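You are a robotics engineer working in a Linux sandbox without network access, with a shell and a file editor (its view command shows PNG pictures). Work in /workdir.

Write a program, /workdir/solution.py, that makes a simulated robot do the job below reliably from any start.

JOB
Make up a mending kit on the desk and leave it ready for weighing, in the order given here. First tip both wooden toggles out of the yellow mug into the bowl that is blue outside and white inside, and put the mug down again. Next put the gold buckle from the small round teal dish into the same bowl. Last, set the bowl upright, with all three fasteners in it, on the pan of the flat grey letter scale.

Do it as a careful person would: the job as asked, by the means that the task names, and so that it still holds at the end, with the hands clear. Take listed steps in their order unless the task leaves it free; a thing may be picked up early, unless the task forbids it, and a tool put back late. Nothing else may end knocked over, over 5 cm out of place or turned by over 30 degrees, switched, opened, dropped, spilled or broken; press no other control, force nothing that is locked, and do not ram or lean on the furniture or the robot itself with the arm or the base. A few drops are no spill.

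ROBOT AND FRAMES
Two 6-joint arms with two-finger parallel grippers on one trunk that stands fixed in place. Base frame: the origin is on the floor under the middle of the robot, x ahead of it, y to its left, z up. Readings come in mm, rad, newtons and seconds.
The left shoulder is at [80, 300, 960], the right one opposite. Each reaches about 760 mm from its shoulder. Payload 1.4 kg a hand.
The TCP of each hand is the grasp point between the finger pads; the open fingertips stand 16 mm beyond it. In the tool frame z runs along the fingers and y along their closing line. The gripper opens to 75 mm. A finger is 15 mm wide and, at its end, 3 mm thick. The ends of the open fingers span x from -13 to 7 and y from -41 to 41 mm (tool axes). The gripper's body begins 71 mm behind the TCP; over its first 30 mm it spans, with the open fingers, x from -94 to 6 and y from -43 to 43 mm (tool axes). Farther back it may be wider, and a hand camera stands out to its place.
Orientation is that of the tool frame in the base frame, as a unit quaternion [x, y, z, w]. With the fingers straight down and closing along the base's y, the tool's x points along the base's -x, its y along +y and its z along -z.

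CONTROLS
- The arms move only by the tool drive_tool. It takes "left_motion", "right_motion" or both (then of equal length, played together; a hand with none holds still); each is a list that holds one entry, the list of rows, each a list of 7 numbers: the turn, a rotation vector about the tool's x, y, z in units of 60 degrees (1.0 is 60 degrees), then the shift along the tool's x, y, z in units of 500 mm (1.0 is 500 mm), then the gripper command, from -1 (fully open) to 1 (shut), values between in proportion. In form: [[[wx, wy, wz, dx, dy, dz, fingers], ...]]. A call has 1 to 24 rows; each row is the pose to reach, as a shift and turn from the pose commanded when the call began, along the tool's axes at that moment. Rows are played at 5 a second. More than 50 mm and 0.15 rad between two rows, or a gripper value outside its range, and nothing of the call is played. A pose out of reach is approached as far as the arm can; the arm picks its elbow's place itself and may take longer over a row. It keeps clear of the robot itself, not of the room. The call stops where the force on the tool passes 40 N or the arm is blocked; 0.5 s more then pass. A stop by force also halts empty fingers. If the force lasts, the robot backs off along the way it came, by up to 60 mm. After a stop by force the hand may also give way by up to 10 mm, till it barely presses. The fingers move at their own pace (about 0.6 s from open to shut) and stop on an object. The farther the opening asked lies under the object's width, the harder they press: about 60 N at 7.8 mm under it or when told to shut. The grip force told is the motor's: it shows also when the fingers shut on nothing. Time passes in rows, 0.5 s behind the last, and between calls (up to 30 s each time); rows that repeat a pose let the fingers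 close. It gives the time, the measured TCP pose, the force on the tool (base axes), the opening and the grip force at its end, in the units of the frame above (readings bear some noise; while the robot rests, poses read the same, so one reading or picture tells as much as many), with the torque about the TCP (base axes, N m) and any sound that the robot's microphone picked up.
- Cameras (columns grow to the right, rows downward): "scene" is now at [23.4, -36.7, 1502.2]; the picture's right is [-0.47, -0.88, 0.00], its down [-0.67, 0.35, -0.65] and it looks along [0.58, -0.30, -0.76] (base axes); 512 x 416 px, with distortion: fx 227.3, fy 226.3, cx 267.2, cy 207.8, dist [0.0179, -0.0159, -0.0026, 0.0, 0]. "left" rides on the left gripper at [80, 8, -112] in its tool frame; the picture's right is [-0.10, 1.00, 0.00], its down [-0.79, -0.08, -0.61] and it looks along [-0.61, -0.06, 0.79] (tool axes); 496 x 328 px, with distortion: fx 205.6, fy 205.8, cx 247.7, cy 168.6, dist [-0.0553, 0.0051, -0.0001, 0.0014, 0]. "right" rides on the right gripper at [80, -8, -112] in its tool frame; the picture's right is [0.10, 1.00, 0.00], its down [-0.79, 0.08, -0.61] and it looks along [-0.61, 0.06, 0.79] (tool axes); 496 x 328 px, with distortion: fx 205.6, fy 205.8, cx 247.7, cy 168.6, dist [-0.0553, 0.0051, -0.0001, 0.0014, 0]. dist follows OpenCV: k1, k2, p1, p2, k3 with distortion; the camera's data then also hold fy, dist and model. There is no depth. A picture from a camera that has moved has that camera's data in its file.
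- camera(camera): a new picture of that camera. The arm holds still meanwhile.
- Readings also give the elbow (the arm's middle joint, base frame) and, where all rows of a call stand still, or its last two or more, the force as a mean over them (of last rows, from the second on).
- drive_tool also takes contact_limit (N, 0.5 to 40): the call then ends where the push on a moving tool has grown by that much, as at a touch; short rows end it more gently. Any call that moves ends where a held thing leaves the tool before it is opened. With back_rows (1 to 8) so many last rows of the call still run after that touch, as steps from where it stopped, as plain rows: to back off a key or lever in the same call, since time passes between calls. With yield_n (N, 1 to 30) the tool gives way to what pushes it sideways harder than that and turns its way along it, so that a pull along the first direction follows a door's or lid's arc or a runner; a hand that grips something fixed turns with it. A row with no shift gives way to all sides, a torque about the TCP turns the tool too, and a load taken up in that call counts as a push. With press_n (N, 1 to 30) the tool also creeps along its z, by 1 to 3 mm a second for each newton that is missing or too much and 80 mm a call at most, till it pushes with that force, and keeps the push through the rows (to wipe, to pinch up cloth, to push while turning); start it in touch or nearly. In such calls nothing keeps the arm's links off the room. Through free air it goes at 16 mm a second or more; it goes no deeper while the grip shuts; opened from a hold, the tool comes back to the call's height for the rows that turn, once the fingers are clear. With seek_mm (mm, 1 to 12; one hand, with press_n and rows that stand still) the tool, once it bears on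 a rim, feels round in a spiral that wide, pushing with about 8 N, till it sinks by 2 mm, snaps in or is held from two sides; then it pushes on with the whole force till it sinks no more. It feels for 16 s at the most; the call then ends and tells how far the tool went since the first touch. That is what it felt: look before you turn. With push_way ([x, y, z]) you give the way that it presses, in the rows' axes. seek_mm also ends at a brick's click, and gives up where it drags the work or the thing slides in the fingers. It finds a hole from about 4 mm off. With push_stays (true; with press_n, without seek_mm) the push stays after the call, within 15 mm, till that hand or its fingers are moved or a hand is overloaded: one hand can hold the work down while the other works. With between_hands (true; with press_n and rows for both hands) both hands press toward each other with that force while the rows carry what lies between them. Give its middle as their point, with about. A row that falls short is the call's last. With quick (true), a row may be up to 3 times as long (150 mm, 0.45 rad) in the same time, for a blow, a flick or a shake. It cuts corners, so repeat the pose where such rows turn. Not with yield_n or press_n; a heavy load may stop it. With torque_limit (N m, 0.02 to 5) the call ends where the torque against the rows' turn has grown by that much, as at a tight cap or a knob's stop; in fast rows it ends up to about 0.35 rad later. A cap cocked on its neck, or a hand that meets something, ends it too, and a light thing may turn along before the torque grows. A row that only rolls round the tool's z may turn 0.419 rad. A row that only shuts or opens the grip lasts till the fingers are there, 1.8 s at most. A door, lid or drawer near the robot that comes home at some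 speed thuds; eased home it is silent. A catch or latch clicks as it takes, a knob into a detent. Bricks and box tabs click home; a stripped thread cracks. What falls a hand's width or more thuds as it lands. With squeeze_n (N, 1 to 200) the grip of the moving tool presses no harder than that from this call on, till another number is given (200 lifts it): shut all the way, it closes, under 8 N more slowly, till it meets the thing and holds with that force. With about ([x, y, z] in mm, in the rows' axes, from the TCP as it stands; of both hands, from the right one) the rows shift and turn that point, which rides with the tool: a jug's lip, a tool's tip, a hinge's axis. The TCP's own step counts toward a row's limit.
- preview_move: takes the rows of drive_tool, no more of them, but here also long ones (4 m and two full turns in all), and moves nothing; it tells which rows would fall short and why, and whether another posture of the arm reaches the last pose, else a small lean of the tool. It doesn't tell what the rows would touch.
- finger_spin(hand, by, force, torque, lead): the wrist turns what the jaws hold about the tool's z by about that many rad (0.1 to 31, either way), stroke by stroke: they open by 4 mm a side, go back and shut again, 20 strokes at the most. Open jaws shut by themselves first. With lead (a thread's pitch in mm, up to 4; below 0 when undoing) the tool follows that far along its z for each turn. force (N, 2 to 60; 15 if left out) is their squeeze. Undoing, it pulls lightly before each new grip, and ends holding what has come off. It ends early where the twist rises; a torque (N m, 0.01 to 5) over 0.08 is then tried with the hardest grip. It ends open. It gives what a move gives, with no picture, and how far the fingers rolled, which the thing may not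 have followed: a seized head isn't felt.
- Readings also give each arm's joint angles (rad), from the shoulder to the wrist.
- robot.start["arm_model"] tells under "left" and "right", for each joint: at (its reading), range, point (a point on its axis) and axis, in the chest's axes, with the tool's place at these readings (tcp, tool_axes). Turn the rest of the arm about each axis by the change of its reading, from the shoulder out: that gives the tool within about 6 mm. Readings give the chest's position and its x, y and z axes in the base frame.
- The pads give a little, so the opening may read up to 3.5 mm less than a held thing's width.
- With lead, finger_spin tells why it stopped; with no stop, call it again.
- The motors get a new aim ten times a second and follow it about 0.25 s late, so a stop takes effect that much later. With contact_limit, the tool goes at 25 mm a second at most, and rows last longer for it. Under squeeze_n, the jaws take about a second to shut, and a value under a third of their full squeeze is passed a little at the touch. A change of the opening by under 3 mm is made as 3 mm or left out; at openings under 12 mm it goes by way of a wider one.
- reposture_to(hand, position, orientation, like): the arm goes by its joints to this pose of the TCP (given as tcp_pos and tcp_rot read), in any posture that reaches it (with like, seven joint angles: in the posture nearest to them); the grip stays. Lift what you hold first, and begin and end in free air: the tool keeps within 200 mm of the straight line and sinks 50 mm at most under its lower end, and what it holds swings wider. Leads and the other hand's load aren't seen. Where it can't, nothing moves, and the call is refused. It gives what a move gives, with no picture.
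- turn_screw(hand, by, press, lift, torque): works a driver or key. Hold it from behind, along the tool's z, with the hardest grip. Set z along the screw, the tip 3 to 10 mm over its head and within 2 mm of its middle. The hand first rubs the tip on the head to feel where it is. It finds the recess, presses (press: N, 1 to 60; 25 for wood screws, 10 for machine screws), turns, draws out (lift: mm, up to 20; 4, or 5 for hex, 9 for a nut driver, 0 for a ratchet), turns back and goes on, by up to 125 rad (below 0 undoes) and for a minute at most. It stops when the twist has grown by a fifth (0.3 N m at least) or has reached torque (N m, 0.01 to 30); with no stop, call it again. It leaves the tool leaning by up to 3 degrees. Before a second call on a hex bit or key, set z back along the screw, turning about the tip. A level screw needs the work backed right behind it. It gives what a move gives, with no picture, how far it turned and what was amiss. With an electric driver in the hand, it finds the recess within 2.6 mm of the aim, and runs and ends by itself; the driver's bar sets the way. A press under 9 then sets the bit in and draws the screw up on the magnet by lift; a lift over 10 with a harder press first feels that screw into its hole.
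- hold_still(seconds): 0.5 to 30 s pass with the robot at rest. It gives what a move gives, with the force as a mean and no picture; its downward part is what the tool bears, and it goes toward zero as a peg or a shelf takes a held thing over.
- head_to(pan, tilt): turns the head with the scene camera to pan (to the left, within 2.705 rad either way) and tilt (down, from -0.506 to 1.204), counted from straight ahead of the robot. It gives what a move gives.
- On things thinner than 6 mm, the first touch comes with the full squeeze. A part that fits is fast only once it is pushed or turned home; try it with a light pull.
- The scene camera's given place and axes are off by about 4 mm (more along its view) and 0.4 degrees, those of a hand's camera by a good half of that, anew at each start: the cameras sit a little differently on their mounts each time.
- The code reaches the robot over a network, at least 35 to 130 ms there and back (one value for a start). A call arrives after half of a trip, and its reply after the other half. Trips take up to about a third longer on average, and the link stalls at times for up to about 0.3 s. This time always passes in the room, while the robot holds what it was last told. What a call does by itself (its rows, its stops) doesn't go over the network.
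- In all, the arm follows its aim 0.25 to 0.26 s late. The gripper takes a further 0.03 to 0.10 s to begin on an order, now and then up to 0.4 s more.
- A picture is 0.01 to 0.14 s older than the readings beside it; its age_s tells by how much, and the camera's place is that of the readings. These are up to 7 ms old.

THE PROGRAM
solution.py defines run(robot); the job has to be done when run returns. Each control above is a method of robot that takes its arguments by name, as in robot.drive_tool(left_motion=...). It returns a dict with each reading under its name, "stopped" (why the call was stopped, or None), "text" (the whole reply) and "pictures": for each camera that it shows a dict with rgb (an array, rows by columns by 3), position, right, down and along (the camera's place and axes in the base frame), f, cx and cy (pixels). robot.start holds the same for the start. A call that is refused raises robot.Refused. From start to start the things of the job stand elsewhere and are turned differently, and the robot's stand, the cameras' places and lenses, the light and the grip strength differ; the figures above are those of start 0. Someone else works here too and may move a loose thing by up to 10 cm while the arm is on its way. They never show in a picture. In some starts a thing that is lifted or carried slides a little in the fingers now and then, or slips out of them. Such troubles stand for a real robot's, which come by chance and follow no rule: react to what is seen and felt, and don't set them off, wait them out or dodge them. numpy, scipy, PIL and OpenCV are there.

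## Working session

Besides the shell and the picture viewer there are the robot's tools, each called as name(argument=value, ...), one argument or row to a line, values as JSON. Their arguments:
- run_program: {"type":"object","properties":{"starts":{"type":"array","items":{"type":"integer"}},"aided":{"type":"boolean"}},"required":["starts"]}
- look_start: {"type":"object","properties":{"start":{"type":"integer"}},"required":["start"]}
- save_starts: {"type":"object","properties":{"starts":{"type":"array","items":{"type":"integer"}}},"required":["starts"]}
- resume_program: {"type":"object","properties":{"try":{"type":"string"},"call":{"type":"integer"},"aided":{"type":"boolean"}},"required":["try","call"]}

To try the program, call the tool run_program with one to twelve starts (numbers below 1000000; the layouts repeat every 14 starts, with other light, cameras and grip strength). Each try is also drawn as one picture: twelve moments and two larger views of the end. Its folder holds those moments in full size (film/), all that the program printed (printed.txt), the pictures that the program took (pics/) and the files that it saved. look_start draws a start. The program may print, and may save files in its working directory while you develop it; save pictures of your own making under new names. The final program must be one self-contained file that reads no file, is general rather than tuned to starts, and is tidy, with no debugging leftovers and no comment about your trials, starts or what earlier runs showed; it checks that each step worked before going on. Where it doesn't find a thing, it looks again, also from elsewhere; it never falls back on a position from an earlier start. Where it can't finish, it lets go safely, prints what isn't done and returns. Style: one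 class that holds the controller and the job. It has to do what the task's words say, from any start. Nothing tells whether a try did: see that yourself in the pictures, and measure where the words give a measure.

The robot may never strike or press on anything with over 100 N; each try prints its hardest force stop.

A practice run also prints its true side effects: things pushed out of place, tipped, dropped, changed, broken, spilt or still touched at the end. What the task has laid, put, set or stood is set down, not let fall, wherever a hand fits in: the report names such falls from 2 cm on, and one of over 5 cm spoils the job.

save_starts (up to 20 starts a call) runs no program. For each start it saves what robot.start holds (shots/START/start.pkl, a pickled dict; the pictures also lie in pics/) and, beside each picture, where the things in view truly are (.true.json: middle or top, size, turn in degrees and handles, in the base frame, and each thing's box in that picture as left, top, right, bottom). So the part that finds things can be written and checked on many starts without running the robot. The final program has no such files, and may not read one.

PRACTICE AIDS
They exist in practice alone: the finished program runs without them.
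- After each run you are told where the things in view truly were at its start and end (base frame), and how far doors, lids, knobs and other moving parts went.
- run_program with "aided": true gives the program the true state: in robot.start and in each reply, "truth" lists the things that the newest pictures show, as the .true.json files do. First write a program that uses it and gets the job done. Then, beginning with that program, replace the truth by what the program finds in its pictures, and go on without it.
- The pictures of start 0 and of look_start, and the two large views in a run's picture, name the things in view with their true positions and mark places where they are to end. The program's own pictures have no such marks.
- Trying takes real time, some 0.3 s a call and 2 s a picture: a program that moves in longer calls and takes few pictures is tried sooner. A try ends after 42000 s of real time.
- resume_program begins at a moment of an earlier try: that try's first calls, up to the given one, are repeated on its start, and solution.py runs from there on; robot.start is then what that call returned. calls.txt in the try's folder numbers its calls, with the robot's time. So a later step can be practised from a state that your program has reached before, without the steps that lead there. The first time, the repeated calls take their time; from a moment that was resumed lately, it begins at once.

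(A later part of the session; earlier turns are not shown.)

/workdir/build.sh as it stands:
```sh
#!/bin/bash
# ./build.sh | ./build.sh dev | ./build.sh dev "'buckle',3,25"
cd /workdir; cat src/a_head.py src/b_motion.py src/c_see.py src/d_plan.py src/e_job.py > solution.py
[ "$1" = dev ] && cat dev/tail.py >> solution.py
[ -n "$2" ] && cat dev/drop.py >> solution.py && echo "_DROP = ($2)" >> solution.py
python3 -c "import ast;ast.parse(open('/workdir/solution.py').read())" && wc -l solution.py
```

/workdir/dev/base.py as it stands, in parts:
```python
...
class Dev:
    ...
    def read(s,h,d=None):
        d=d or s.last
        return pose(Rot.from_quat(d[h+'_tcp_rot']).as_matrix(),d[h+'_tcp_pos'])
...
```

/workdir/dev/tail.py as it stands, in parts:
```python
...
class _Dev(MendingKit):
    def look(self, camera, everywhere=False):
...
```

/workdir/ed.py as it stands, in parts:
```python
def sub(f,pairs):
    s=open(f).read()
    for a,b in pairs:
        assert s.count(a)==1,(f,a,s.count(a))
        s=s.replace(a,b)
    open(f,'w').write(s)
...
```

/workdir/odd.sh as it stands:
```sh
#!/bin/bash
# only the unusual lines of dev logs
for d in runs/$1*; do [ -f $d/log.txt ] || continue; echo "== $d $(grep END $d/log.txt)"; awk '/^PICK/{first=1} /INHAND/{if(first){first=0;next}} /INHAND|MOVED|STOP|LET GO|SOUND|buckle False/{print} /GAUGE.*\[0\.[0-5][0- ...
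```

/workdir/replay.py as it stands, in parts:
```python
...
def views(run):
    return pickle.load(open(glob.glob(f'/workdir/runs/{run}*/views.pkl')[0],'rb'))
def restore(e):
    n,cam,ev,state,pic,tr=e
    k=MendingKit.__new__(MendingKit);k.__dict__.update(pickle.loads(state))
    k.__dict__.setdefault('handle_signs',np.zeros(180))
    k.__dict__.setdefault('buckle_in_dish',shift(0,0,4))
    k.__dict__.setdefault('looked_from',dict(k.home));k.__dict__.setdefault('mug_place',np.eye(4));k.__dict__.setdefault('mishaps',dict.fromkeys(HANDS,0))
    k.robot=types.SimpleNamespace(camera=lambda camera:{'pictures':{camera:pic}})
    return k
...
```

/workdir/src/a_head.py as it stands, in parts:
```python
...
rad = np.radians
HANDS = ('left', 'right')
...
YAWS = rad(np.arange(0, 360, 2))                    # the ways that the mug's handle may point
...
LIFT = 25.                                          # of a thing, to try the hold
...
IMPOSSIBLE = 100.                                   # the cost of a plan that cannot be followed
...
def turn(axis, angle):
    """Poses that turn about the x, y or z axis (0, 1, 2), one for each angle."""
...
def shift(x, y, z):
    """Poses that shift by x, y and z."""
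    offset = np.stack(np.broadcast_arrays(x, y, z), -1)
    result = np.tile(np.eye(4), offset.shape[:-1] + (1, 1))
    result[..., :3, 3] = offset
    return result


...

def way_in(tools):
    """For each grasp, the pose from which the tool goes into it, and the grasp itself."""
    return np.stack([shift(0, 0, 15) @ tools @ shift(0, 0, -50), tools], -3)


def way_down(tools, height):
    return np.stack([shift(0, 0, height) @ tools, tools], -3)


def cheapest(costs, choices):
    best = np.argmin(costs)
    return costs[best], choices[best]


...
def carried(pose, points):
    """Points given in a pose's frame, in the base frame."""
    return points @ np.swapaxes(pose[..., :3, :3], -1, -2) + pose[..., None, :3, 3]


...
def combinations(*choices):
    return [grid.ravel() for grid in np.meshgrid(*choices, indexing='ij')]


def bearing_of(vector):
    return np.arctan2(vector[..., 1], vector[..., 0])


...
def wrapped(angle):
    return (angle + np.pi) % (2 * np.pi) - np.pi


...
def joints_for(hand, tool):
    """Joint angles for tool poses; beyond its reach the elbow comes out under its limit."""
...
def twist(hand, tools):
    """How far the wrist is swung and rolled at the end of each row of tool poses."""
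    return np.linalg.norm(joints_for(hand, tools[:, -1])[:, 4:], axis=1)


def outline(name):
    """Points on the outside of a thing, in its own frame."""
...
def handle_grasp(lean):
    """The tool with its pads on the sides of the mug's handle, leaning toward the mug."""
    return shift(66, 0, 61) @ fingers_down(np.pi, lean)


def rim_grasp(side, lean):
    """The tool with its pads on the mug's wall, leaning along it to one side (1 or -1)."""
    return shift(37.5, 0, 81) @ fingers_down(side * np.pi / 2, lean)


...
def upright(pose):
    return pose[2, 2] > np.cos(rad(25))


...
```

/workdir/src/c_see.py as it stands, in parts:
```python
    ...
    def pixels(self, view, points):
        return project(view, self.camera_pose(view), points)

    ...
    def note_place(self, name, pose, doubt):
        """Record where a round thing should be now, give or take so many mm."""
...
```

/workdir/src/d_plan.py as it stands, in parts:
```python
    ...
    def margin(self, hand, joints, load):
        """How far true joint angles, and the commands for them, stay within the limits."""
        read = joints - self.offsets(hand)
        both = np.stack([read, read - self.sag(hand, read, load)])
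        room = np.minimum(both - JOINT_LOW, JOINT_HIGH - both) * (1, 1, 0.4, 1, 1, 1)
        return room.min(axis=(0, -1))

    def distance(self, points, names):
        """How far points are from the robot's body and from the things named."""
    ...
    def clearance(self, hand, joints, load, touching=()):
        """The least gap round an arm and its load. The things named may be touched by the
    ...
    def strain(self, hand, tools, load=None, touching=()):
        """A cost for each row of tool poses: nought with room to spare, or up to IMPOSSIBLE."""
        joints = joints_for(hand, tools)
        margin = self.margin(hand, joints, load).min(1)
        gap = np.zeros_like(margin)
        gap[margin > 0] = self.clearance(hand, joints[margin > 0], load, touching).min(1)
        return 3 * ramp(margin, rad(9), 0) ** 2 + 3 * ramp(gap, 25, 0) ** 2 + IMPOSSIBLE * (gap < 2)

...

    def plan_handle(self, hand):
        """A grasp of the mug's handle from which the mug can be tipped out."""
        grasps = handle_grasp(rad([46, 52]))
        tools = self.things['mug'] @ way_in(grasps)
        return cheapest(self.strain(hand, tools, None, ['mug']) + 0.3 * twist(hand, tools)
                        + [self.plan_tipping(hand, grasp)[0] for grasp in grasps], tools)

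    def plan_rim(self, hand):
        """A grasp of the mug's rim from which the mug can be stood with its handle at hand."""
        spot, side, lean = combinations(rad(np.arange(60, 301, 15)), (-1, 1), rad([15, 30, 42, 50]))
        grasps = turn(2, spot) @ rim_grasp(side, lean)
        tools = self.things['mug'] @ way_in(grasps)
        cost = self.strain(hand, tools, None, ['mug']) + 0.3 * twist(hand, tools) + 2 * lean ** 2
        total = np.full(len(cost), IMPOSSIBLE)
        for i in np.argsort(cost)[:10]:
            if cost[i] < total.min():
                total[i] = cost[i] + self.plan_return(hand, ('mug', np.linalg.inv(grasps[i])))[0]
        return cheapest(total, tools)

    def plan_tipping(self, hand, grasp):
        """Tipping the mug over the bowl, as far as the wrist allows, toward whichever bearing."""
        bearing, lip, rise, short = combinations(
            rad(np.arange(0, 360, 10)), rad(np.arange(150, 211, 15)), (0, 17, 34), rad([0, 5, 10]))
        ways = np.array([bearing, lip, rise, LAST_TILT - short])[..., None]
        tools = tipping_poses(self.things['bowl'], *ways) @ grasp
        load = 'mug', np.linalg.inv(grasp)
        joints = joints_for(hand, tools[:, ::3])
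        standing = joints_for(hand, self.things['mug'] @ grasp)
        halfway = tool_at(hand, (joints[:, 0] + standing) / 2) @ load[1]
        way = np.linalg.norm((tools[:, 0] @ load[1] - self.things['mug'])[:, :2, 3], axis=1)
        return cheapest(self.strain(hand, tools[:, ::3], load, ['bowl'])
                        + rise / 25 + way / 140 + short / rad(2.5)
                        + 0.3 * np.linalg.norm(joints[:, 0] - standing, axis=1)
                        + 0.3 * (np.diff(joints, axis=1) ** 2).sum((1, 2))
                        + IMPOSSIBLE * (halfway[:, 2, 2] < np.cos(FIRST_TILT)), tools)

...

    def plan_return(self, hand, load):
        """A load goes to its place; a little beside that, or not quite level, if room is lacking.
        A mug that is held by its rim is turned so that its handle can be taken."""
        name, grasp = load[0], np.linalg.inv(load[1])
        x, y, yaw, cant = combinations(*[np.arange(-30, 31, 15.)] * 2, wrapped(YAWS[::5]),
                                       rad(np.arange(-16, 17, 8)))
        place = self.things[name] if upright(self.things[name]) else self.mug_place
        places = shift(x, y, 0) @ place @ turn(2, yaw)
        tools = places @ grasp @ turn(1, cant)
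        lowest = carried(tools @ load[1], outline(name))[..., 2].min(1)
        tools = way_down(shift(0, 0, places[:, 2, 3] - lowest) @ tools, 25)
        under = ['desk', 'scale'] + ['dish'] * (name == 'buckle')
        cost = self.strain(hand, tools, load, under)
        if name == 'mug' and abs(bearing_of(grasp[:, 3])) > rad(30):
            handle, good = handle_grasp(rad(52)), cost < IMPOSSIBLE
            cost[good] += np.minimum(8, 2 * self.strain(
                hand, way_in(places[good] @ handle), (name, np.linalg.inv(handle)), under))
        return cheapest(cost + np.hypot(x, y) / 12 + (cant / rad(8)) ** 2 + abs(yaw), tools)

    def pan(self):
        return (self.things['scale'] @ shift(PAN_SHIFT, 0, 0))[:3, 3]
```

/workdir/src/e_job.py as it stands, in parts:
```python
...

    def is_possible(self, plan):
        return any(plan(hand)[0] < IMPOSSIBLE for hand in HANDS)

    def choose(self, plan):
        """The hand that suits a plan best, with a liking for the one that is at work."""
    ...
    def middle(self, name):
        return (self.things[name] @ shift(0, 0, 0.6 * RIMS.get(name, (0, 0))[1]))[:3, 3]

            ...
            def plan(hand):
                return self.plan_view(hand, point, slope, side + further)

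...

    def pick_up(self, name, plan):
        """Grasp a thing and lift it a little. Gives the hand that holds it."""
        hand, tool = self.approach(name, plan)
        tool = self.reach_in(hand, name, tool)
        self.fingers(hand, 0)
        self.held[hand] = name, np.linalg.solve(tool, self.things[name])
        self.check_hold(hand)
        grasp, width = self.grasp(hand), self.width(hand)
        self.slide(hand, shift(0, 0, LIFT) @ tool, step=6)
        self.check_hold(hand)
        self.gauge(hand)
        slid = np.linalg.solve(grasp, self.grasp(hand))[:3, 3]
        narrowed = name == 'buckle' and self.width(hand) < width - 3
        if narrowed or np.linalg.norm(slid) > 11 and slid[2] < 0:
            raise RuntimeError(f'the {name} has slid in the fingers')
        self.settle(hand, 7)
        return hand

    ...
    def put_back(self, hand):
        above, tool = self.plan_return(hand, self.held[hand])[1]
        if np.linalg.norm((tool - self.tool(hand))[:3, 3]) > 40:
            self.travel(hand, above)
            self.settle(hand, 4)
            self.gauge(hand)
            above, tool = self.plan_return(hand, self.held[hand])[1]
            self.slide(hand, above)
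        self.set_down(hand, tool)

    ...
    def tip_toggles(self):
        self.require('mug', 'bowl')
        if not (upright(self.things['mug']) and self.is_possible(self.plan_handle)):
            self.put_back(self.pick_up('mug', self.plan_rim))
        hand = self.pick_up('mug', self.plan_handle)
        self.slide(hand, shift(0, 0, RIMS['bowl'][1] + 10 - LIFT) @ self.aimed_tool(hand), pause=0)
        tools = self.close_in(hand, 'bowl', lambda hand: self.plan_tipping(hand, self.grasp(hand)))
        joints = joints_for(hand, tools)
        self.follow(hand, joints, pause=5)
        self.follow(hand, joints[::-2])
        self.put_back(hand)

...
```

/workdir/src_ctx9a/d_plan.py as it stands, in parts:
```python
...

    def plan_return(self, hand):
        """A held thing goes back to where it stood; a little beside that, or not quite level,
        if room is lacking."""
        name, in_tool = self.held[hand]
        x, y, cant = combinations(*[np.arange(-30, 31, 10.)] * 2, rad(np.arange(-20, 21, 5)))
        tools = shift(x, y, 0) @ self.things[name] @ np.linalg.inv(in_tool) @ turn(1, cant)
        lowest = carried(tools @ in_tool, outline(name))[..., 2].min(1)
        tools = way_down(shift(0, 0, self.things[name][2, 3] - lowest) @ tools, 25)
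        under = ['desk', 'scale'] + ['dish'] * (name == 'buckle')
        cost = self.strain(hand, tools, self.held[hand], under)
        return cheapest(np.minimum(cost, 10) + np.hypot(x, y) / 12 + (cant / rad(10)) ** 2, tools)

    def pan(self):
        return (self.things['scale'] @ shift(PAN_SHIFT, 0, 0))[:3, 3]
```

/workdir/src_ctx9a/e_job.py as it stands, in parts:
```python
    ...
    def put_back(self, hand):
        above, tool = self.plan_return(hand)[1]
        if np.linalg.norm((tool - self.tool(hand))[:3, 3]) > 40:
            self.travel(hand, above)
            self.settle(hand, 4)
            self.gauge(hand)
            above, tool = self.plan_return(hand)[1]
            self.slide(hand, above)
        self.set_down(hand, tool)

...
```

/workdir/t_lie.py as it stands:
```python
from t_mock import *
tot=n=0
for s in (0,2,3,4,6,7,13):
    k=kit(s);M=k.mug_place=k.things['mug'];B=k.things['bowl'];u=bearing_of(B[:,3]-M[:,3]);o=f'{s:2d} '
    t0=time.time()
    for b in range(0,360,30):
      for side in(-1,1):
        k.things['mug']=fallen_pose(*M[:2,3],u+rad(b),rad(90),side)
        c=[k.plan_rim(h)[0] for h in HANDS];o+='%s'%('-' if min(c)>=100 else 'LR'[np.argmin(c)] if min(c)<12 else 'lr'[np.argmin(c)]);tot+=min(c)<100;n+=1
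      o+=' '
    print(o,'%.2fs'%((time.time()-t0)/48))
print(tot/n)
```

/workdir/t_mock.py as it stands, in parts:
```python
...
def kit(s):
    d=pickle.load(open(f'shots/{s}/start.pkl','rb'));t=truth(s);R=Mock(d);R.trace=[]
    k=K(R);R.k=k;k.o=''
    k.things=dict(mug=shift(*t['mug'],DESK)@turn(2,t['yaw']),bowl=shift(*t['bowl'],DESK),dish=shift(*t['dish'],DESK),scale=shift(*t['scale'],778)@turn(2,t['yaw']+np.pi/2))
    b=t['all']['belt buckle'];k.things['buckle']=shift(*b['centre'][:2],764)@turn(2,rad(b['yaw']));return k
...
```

```bash
cd /workdir && ./odd.sh 034; grep -n "PICK\|LET GO\|fingers left 0\|GAUGE" runs/034_start186/log.txt | cut -c1-130 | head -40
cat > t_tmp.py <<'E'
from replay import *
np.set_printoptions(precision=1,suppress=True,linewidth=200)
for run,top in(('034_start186',215),('034_start200',90)):
  last=None
  for e in views(run):
    if e[0]>top or e[2]=='gauge':continue
    k=restore(e)
    if any(k.held.values()):continue
    v=k.look(e[1],e[2])
    if 'mug' not in v['seen'] or 'bowl' in v['seen'] and e[1]=='left' and abs(k.pixels(v,k.middle('bowl'))[0]-248)<60:continue
    g=handle_grasp(rad([46,52]));t=k.things['mug']@way_in(g);j=joints_for('left',t)
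    print(e[0],e[1],k.things['mug'][:2,3].round(),'%.0f'%np.degrees(bearing_of(k.things['mug'][:,0])),'margin',np.degrees(k.margin('left',j,None).min(1)),'gap',k.clearance('left',j,None,['mug']).min(1),'tip',np.array([k.plan_tipping('left',x)[0] for x in g]))
E
python t_tmp.py | head -60
```

```text
== runs/034_start181 END t 158.3 calls 103
  MOVED #38 mug [-4.  1. -5.] tcp-to-it 53
#90 GAUGE [-1.  1.  1.] [-0.  0. -0.] tcp at [ 33. -57.  53.] [0.3] tilt 1 true 1
#94 GAUGE [-2. -0.  2.] [-2.  1. -2.] tcp at [ 35. -56.  53.] [0.13] tilt 0 true 0
  contents (480,0) (501,230)
== runs/034_start186 END t 421.1 calls 288
  INHAND #24 mug tilt-off 10 loc [ 29. -69.  13.] w 6.6
  INHAND #28 mug tilt-off -0 loc [ 33. -65.  12.] w 6.6
  MOVED #31 mug [ 9. -1. -4.] tcp-to-it 72
LET GO 35
  INHAND #68 mug tilt-off 0 loc [ 38. -67.   9.] w 7.3
  MOVED #71 mug [ 8. -1. -4.] tcp-to-it 79
LET GO 75
LET GO 112
LET GO 150
  INHAND #259 buckle tilt-off -2 loc [ -2. -21.  13.] w 22.8
  contents (0,0) (0,0) (0,0) (0,0) (0,0) (0,0) (0,0) (0,0) (0,0) (0,0) (0,0) (0,0) (535,0) (449,638)
== runs/034_start200 END t 256.6 calls 159
  MOVED #5 bowl [-84.  27.   0.] tcp-to-it 242
  MOVED #24 mug [14.  7.  3.] tcp-to-it 56
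  MOVED #32 mug [13.  0. -5.] tcp-to-it 67
LET GO 36
  contents (0,0) (0,0) (0,0) (470,0) (563,356)
== runs/034_start214 END t 176.4 calls 113
  MOVED #24 mug [11.  0. -3.] tcp-to-it 70
  contents (452,25) (481,624)
2:PICK mug t 0.0
11:#21 fingers left 0 -> 7.9 err [-0.6 -1.5 -1.7] -> [-0.3 -1.6 -1.2] F [7.7, -0.7, 0.7]
13:#23 GAUGE [-3.  0.  3.] [ 8. -0.  7.] tcp at [-35. -16.  80.] [0.8] tilt 1 true 1
18:#27 GAUGE [-2.  1.  1.] [1. 9. 4.] tcp at [-36. -14.  81.] [0.38, 0.76] tilt 17 true 18
23:PICK mug t 43.2
25:LET GO 35
35:PICK mug t 73.3
44:#65 fingers left 0 -> 9.6 err [ 1.4 -1.  -0.3] -> [ 0.7 -1.  -1.2] F [-2.6, 1.5, 1.9]
46:#67 GAUGE [ 2. -0. -2.] [-1.  6. -1.] tcp at [-35. -13.  81.] [0.83] tilt 6 true 6
53:PICK mug t 102.2
55:LET GO 75
65:PICK mug t 132.8
74:#102 fingers left 0 -> 7.9 err [ 0.3  1.2 -1.4] -> [ 0.1  0.3 -1.3] F [-2.9, -0.8, 0.2]
76:#104 GAUGE [ 5. -1. -1.] [-5.  3. -8.] tcp at [-30. -22.  79.] [0.88, 0.73] tilt 2 true 1
81:PICK mug t 157.9
83:LET GO 112
93:PICK mug t 187.9
102:#140 fingers left 0 -> 7.9 err [ 1.  -0.6 -0.5] -> [ 1.4 -1.3 -0.6] F [3.1, 0.3, 1.1]
104:#142 GAUGE [ 4.  1. -3.] [-2. -0. -5.] tcp at [-31. -24.  80.] [0.85, 0.73] tilt 2 true 1
109:PICK mug t 214.2
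111:LET GO 150
121:PICK mug t 244.0
130:#183 fingers left 0 -> 8.9 err [ 0.  -0.3  0. ] -> [ 0.   0.1 -0.2] F [-2.3, 0.5, 2.5]
132:#185 GAUGE [ 0. -0. -1.] [ 0.  4. -0.] tcp at [-36. -11.  81.] [0.9] tilt 4 true 3
137:PICK mug t 276.5
146:#208 fingers left 0 -> 13.2 err [ 1.   0.3 -0.5] -> [0.5 0.5 0.5] F [-1.7, 0.0, 0.0]
148:#210 GAUGE [ 0.  0. -2.] [-1. -0. -2.] tcp at [68. -0. 62.] [0.82] tilt 1 true 0
153:#215 GAUGE [-3. -0.  2.] [ 1. -2.  1.] tcp at [65. -0. 63.] [0.96] tilt 62 true 62
155:#223 GAUGE [ 3.  0. -2.] [-0.  1. -1.] tcp at [68. -0. 62.] [0.89] tilt 1 true 1
162:PICK buckle t 338.6
172:#249 fingers left 0 -> 23.1 err [ 5.  -0.4 10.1] -> [ 5.7  0.4 10.3] F [-1.5, -2.3, 10.7]
183:PICK bowl t 388.1
190:#273 fingers left 0 -> 12.5 err [-0.6 -0.5  0.1] -> [-0.9 -0.  -1. ] F [0.4, 0.7, 1.3]
192:#275 GAUGE [ 3.  5. -4.] [-0. -1. -0.] tcp at [-20.  73.  54.] [0.92] tilt 2 true 3
197:#279 GAUGE [-1. -1.  3.] [1. 0. 0.] tcp at [-19.  72.  52.] [0.96] tilt 1 true 2
1 scene [665. 294.] -82 margin [-22.7 -27.1] gap [-34.7 -31.7] tip [6.3 4.4]
6 left [692. 291.] -84 margin [-24.7 -29. ] gap [-36.6 -33.4] tip [6.4 3.9]
10 left [691. 290.] -84 margin [-24.9 -29.1] gap [-36.5 -33.3] tip [6.3 3.8]
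18 left [689. 290.] -84 margin [-25.3 -29.5] gap [-36.4 -33.2] tip [6.3 3.8]
43 scene [692. 290.] -124 margin [-4.4 -4.4] gap [22.7 20.9] tip [6.2 3.7]
53 left [690. 290.] -120 margin [-3.9 -3.9] gap [15.5 19. ] tip [5.6 3.2]
57 left [688. 291.] -120 margin [-3.5 -3.5] gap [14.4 18.2] tip [5.8 3.4]
62 left [688. 290.] -120 margin [-3.5 -3.5] gap [14.2 18.2] tip [5.7 3.3]
75 left [698. 289.] -122 margin [-3.4 -3.4] gap [18.6 19.3] tip [5.8 3.4]
83 scene [700. 289.] -122 margin [-3.4 -3.4] gap [18.6 19.1] tip [5.8 3.4]
93 left [702. 289.] -118 margin [-3.4 -3.4] gap [ 9.6 12.9] tip [5.6 3.2]
95 scene [701. 289.] -118 margin [-3.4 -3.4] gap [ 9.3 12.9] tip [5.6 3.3]
96 left [702. 289.] -118 margin [-3.5 -3.5] gap [ 9.2 12.7] tip [5.6 3.2]
100 left [701. 289.] -118 margin [-3.6 -3.6] gap [ 9.3 12.9] tip [5.6 3.2]
120 scene [689. 289.] -120 margin [-3.6 -3.6] gap [13.4 17.5] tip [5.9 3.5]
130 left [690. 289.] -118 margin [-3.4 -3.4] gap [ 7.5 13.1] tip [5.5 3.2]
133 scene [689. 290.] -118 margin [-3.5 -3.5] gap [ 7.8 13.5] tip [5.6 3.2]
134 left [689. 290.] -118 margin [-3.6 -3.6] gap [ 7.7 13.3] tip [5.6 3.2]
138 left [688. 290.] -118 margin [-3.6 -3.6] gap [ 7.6 13.2] tip [5.6 3.2]
158 scene [689. 286.] -122 margin [-3.7 -3.7] gap [17.9 20.1] tip [5.8 3.5]
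168 left [690. 286.] -120 margin [-3.4 -3.4] gap [12.2 17.1] tip [5.5 3.1]
172 scene [689. 286.] -122 margin [-3.4 -3.4] gap [17.7 20.1] tip [5.5 3.1]
173 left [688. 286.] -122 margin [-3. -3.] gap [17.3 20.4] tip [5.7 3.3]
178 left [687. 286.] -122 margin [-3. -3.] gap [17.2 20.4] tip [5.6 3.3]
192 left [695. 288.] -130 margin [ 6.  10.5] gap [25.5 20.9] tip [6.  3.6]
199 left [693. 287.] -130 margin [ 6.9 11.1] gap [24.2 20.6] tip [5.8 3.4]
205 left [691. 286.] -130 margin [ 7.4 11.4] gap [23.6 19.9] tip [5.7 3.3]
1 scene [668. 281.] -82 margin [-23.3 -27.8] gap [-35.2 -32.1] tip [6.3 4.1]
6 left [693. 282.] -84 margin [-24.7 -29. ] gap [-36.9 -33.6] tip [6.3 4. ]
12 left [690. 281.] -84 margin [-24.7 -29. ] gap [ 1.5 -2. ] tip [6.2 3.8]
18 left [690. 280.] -84 margin [-25.2 -29.5] gap [ 1.5 -2.3] tip [6.2 3.9]
36 left [701. 281.] -108 margin [-5.3 -6.3] gap [24.  11.1] tip [6.1 4. ]
44 scene [700. 284.] -110 margin [-4.1 -4.1] gap [25.2 12.3] tip [6.2 4.1]
53 left [701. 284.] -108 margin [-3.7 -4.4] gap [24.1 11.1] tip [6.  3.7]
57 left [700. 284.] -108 margin [-3.7 -4.7] gap [24.2 11.2] tip [6.  3.7]
63 left [700. 284.] -108 margin [-4.2 -5.2] gap [24.2 11.2] tip [6.  3.7]
76 left [698. 287.] -148 margin [19.1 22.3] gap [34.3 20.9] tip [6.  3.6]
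80 left [698. 287.] -148 margin [19.3 22.4] gap [34.5 20.9] tip [5.9 3.5]
85 left [697. 287.] -148 margin [19.4 22.6] gap [34.3 20.9] tip [5.8 3.5]
```

```bash
cd /workdir && cat > t_tmp.py <<'E'
from ed import sub
s=open('src/d_plan.py').read()
a=s.index('    def plan_handle');b=s.index('    def plan_tipping')
s=s[:a]+'''    def plan_handle(self, hand):
        """A grasp of the mug's handle from which the mug can be tipped out. The hand comes from
        behind or, where it cannot reach that far, from above."""
        grasps = handle_grasp(rad([46, 52]))
        tipping = np.array([self.plan_tipping(hand, grasp)[0] for grasp in grasps])
        tools = self.things['mug'] @ np.vstack([way_in(grasps), way_in(grasps, 18, 38)])
        return cheapest(self.strain(hand, tools, None, ['mug']) + 0.3 * twist(hand, tools)
                        + np.r_[tipping, tipping + 1], tools)

    def plan_rim(self, hand):
        """A grasp of the mug's rim from which the mug can be stood with its handle in reach."""
        angle, side, lean = combinations(rad(np.arange(60, 301, 12)), (-1, 1), rad([15, 30, 42, 50]))
        grasps = turn(2, angle) @ rim_grasp(side, lean)
        tools = self.things['mug'] @ way_in(grasps)
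        cost = self.strain(hand, tools, None, ['mug']) + 0.3 * twist(hand, tools) + 2 * lean ** 2
        liking, spots = self.spots_for(hand, 'mug', by_rim=True)
        for i in np.flatnonzero(cost < IMPOSSIBLE):
            cost[i] += min(liking + self.strain(hand, way_down(spots @ grasps[i], LIFT),
                                                ('mug', np.linalg.inv(grasps[i])), ['desk']))
        return cheapest(cost, tools)

'''+s[b:]
a=s.index('    def plan_return');b=s.index('    def pan(')
s=s[:a]+'''    def plan_return(self, hand):
        """A held thing goes back to where it stood; not quite level, if room is lacking."""
        name, grasp = self.held[hand][0], self.grasp(hand)
        by_rim = name == 'mug' and abs(bearing_of(grasp[:, 3])) > rad(30)
        liking, spots = self.spots_for(hand, name, by_rim)
        spot, cant = combinations(np.arange(len(spots)), rad(np.arange(-16, 17, 8)))
        tools = spots[spot] @ grasp @ turn(1, cant)
        lowest = carried(tools @ self.held[hand][1], outline(name))[..., 2].min(1)
        tools = way_down(shift(0, 0, spots[0, 2, 3] - lowest) @ tools, LIFT)
        under = ['desk', 'scale'] + ['dish'] * (name == 'buckle')
        return cheapest(self.strain(hand, tools, self.held[hand], under) + liking[spot]
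                        + (cant / rad(7)) ** 2, tools)

    def spots_for(self, hand, name, by_rim):
        """Costs and poses for setting a thing down near its place. A mug that is held by its
        rim is to stand so that its handle can be taken, even if it turns out a little askew."""
        x, y, yaw = combinations(*[np.arange(-30, 31, 15.)] * 2, wrapped(YAWS[::4]))
        place = self.things[name] if upright(self.things[name]) else self.mug_place
        spots, handle = shift(x, y, 0) @ place @ turn(2, yaw), handle_grasp(rad(52))
        cost = np.hypot(x, y) / 12 + np.abs(yaw)
        for askew in rad([-10, 0, 10]) if by_rim else ():
            cost += np.minimum(4, self.strain(hand, way_in(spots @ turn(2, askew) @ handle),
                                              (name, np.linalg.inv(handle)), ['desk', 'scale']))
        return cost, spots

'''+s[b:]
open('src/d_plan.py','w').write(s)
sub('src/a_head.py',[('''def way_in(tools):''','''def way_in(tools, back=50, height=15):'''),
("shift(0, 0, 15) @ tools @ shift(0, 0, -50)","shift(0, 0, height) @ tools @ shift(0, 0, -back)")])
s=open('src/e_job.py').read().replace("self.plan_return(hand, self.held[hand])","self.plan_return(hand)");open('src/e_job.py','w').write(s)
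E
python t_tmp.py
cat > t_tmp.py <<'E'
from replay import *
np.set_printoptions(precision=1,suppress=True,linewidth=200)
for run,ns in(('034_start186',(6,57,93)),('034_start200',(6,53)),('034_start214',(6,)),('033_start186',(80,))):
  for e in views(run):
    if e[0] not in ns:continue
    k=restore(e);v=k.look(e[1],e[2]);M=k.things['mug']
    t0=time.time();h=k.plan_handle('left')[0];t1=time.time();c,t=k.plan_rim('left');t2=time.time();g=np.linalg.solve(M,t[-1])
    k.held['left']='mug',np.linalg.inv(g);c2,t=k.plan_return('left');t3=time.time();N=t[-1]@k.held['left'][1];k.held['left']=None;k.note_place('mug',N,5)
    print(run,e[0],M[:2,3].round(),'%.0f handle %.1f rim %.1f'%(np.degrees(bearing_of(M[:,0])),h,c),'spot %.0f lean %.0f'%tuple(np.degrees([bearing_of(g[:,3]),np.arccos(-g[2,2])])),'->',N[:2,3].round(),'%.0f tilt %.0f'%tuple(np.degrees([bearing_of(N[:,0]),np.arccos(min(N[2,2],1))])),'handle %.1f'%k.plan_handle('left')[0],np.diff([t0,t1,t2,t3]))
E
python t_tmp.py; python t_lie.py
```

```text
034_start186 6 [692. 291.] -84 handle 110.6 rim 8.5 spot -156 lean 42 -> [677. 291.] -124 tilt 0 handle 4.8 [0.1 0.2 0.1]
034_start186 57 [688. 291.] -120 handle 109.9 rim 7.0 spot 60 lean 50 -> [673. 306.] 152 tilt 0 handle 4.0 [0.1 0.2 0.1]
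034_start186 93 [702. 289.] -118 handle 109.7 rim 8.8 spot -168 lean 50 -> [687. 289.] -126 tilt 0 handle 3.7 [0.1 0.2 0.1]
034_start200 6 [693. 282.] -84 handle 110.7 rim 9.4 spot -156 lean 42 -> [678. 282.] -124 tilt 0 handle 5.7 [0.1 0.2 0.1]
034_start200 53 [701. 284.] -108 handle 110.2 rim 2.6 spot -144 lean 50 -> [701. 284.] -140 tilt 0 handle 3.9 [0.1 0.2 0.1]
034_start214 6 [689. 285.] -84 handle 110.5 rim 8.5 spot -156 lean 42 -> [674. 285.] -124 tilt 0 handle 4.7 [0.1 0.2 0.1]
033_start186 80 [705. 286.] -58 handle 110.2 rim 13.6 spot 132 lean 50 -> [705. 286.] -58 tilt 0 handle 110.2 [0.1 0.2 0.1]
 0 -- rR -R Rr Rr Rr -- -- -- -- r- -R  0.06s
 2 -- rR RR Rr Rr Rr -- -- -- -- -- RR  0.07s
 3 -- RR lR r- Rr RR Rr -- -- -- -- --  0.08s
 4 -- -- Ll -- -- -- -- -- -- lL lL --  0.05s
 6 -- -- LR Ll -- RR RR -- -- -- -- --  0.09s
 7 -- rR RR Rr Rr -- -- -- -- -- -- --  0.05s
13 -- RR RR Ll Ll RR RR RR -- -- -- -l  0.12s
0.4226190476190476
```

```bash
cd /workdir && cat > t_tmp2.py <<'E'
from ed import sub
sub('src/d_plan.py',[('''            cost += np.minimum(4, self.strain(hand, way_in(spots @ turn(2, askew) @ handle),
                                              (name, np.linalg.inv(handle)), ['desk', 'scale']))
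        return cost, spots
''','''            tools = way_in(spots @ turn(2, askew) @ handle)
            strain = self.strain(hand, tools, (name, np.linalg.inv(handle)), ['desk', 'scale'])
            cost += np.minimum(strain, 4) + 0.6 * twist(hand, tools)
        return cost, spots

    def spot_aside(self, plan):
        """The cost and pose of the spot for the bowl that best makes room for a plan. It lies
        toward the other things, so that it is on the desk."""
        bowl = self.things['bowl']
        others = [self.things[name] - bowl for name in self.things.keys() - {'bowl', 'buckle'}]
        bearing, way = combinations([bearing_of((a + b)[:, 3]) for i, a in enumerate(others)
                                     for b in others[i:]], (40, 75))
        spots = shift(way * np.cos(bearing), way * np.sin(bearing), 0) @ bowl
        gap = self.distance(carried(spots, outline('bowl')), {'mug', 'dish', 'scale'}).min(1)
        cost = way / 40 + IMPOSSIBLE * (gap < 8)
        for i in np.flatnonzero(cost < IMPOSSIBLE):
            self.things['bowl'] = spots[i]
            cost[i] += self.least_cost(plan)
        self.things['bowl'] = bowl
        return cheapest(cost, spots)

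    def least_cost(self, plan):
        return min(plan(hand)[0] for hand in HANDS)
''')])
sub('src/e_job.py',[('''    def is_possible(self, plan):
        return any(plan(hand)[0] < IMPOSSIBLE for hand in HANDS)

''',''),
("        if not (upright(self.things['mug']) and self.is_possible(self.plan_handle)):","        if not upright(self.things['mug']) or self.least_cost(self.plan_handle) >= IMPOSSIBLE:"),
('''    def pick_up(self, name, plan):
        """Grasp a thing and lift it a little. Gives the hand that holds it."""
''','''    def make_room(self, plan):
        """Shift the bowl, if that makes a plan possible."""
        cost, spot = self.spot_aside(plan)
        if cost < IMPOSSIBLE:
            hand = self.pick_up('bowl', self.plan_bowl)
            self.note_place('bowl', spot, 6.)
            self.put_back(hand)

    def pick_up(self, name, plan):
        """Grasp a thing and lift it a little. Gives the hand that holds it."""
        if name != 'bowl' and self.least_cost(plan) >= IMPOSSIBLE:
            self.make_room(plan)
''')])
E
python t_tmp2.py; python t_tmp.py
cat > t_room.py <<'E'
from t_mock import *
for s in (0,2,3,4,6,7,10,13):
    k=kit(s);k.mug_place=k.things['mug'];B=k.things['bowl'];u=bearing_of(k.things['dish'][:,3]-B[:,3]);o=f'{s:2d} ';k.buckle_in_dish=None;t0=time.time()
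    for r in (65,85,100,115):
      for b in (-60,-30,0,30,60):
        k.things['buckle']=B@turn(2,u+rad(b))@shift(r,0,0)@turn(2,b*.7+r)
        if np.linalg.norm((k.things['buckle']-k.things['dish'])[:2,3])<62:o+=' x';continue
        c=k.least_cost(k.plan_buckle)
        o+=' %.0f'%c if c<100 else ' (%.0f)'%k.spot_aside(k.plan_buckle)[0]
      o+=' |'
    print(o,'%.1f'%(time.time()-t0))
E
python t_room.py
```

```text
034_start186 6 [692. 291.] -84 handle 110.6 rim 11.0 spot -156 lean 42 -> [677. 291.] -124 tilt 0 handle 4.8 [0.1 0.2 0.1]
034_start186 57 [688. 291.] -120 handle 109.9 rim 8.2 spot 60 lean 50 -> [673. 306.] 152 tilt 0 handle 4.0 [0.1 0.2 0.1]
034_start186 93 [702. 289.] -118 handle 109.7 rim 11.2 spot -132 lean 42 -> [687. 259.] -142 tilt 0 handle 3.8 [0.1 0.1 0.1]
034_start200 6 [693. 282.] -84 handle 110.7 rim 11.4 spot -144 lean 42 -> [678. 267.] -140 tilt 0 handle 5.4 [0.1 0.2 0.1]
034_start200 53 [701. 284.] -108 handle 110.2 rim 4.3 spot -144 lean 50 -> [701. 284.] -140 tilt 0 handle 3.9 [0.1 0.2 0.1]
034_start214 6 [689. 285.] -84 handle 110.5 rim 11.0 spot -156 lean 42 -> [674. 285.] -124 tilt 0 handle 4.7 [0.1 0.2 0.1]
033_start186 80 [705. 286.] -58 handle 110.2 rim 17.6 spot 180 lean 42 -> [684. 248.] -130 tilt 8 handle 3.5 [0.1 0.1 0.1]
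 0  (7) (7) (8) (7) (6) | (8) 8 7 (6) (7) | 8 6 9 7 8 | 9 6 10 5 5 | 9.0
 2  (10) (8) (8) (7) (7) | (7) 8 10 (7) 8 | 6 11 (9) 9 6 | 9 7 x 6 7 | 11.6
 3  (112) (14) (10) (7) (6) | (13) (11) 7 (6) 10 | (15) (11) 11 12 8 | (13) 13 12 6 6 | 9.2
 4  (102) (9) (8) (7) (6) | (9) 8 (7) (6) 7 | 5 13 9 12 6 | 5 6 6 5 5 | 6.3
 6  (102) (102) (14) (7) (6) | (102) (12) 7 (6) (6) | (14) (11) 8 12 8 | (13) 11 7 6 8 | 10.1
 7  (13) (12) (8) (7) (6) | (10) 8 10 (7) (8) | 5 13 (102) 10 6 | 9 13 x 7 7 | 11.7
10  (10) (6) (7) (9) (6) | (7) (8) (8) (7) 7 | 11 6 7 7 7 | 5 6 8 7 5 | 11.7
13  (8) (9) (11) (9) (7) | (10) (10) 10 (7) (6) | 14 10 x (10) 8 | (10) 13 x 10 8 | 9.2
```

```bash
cd /workdir
./build.sh dev "'bowl',12,22"
```

```text
1703 solution.py
```

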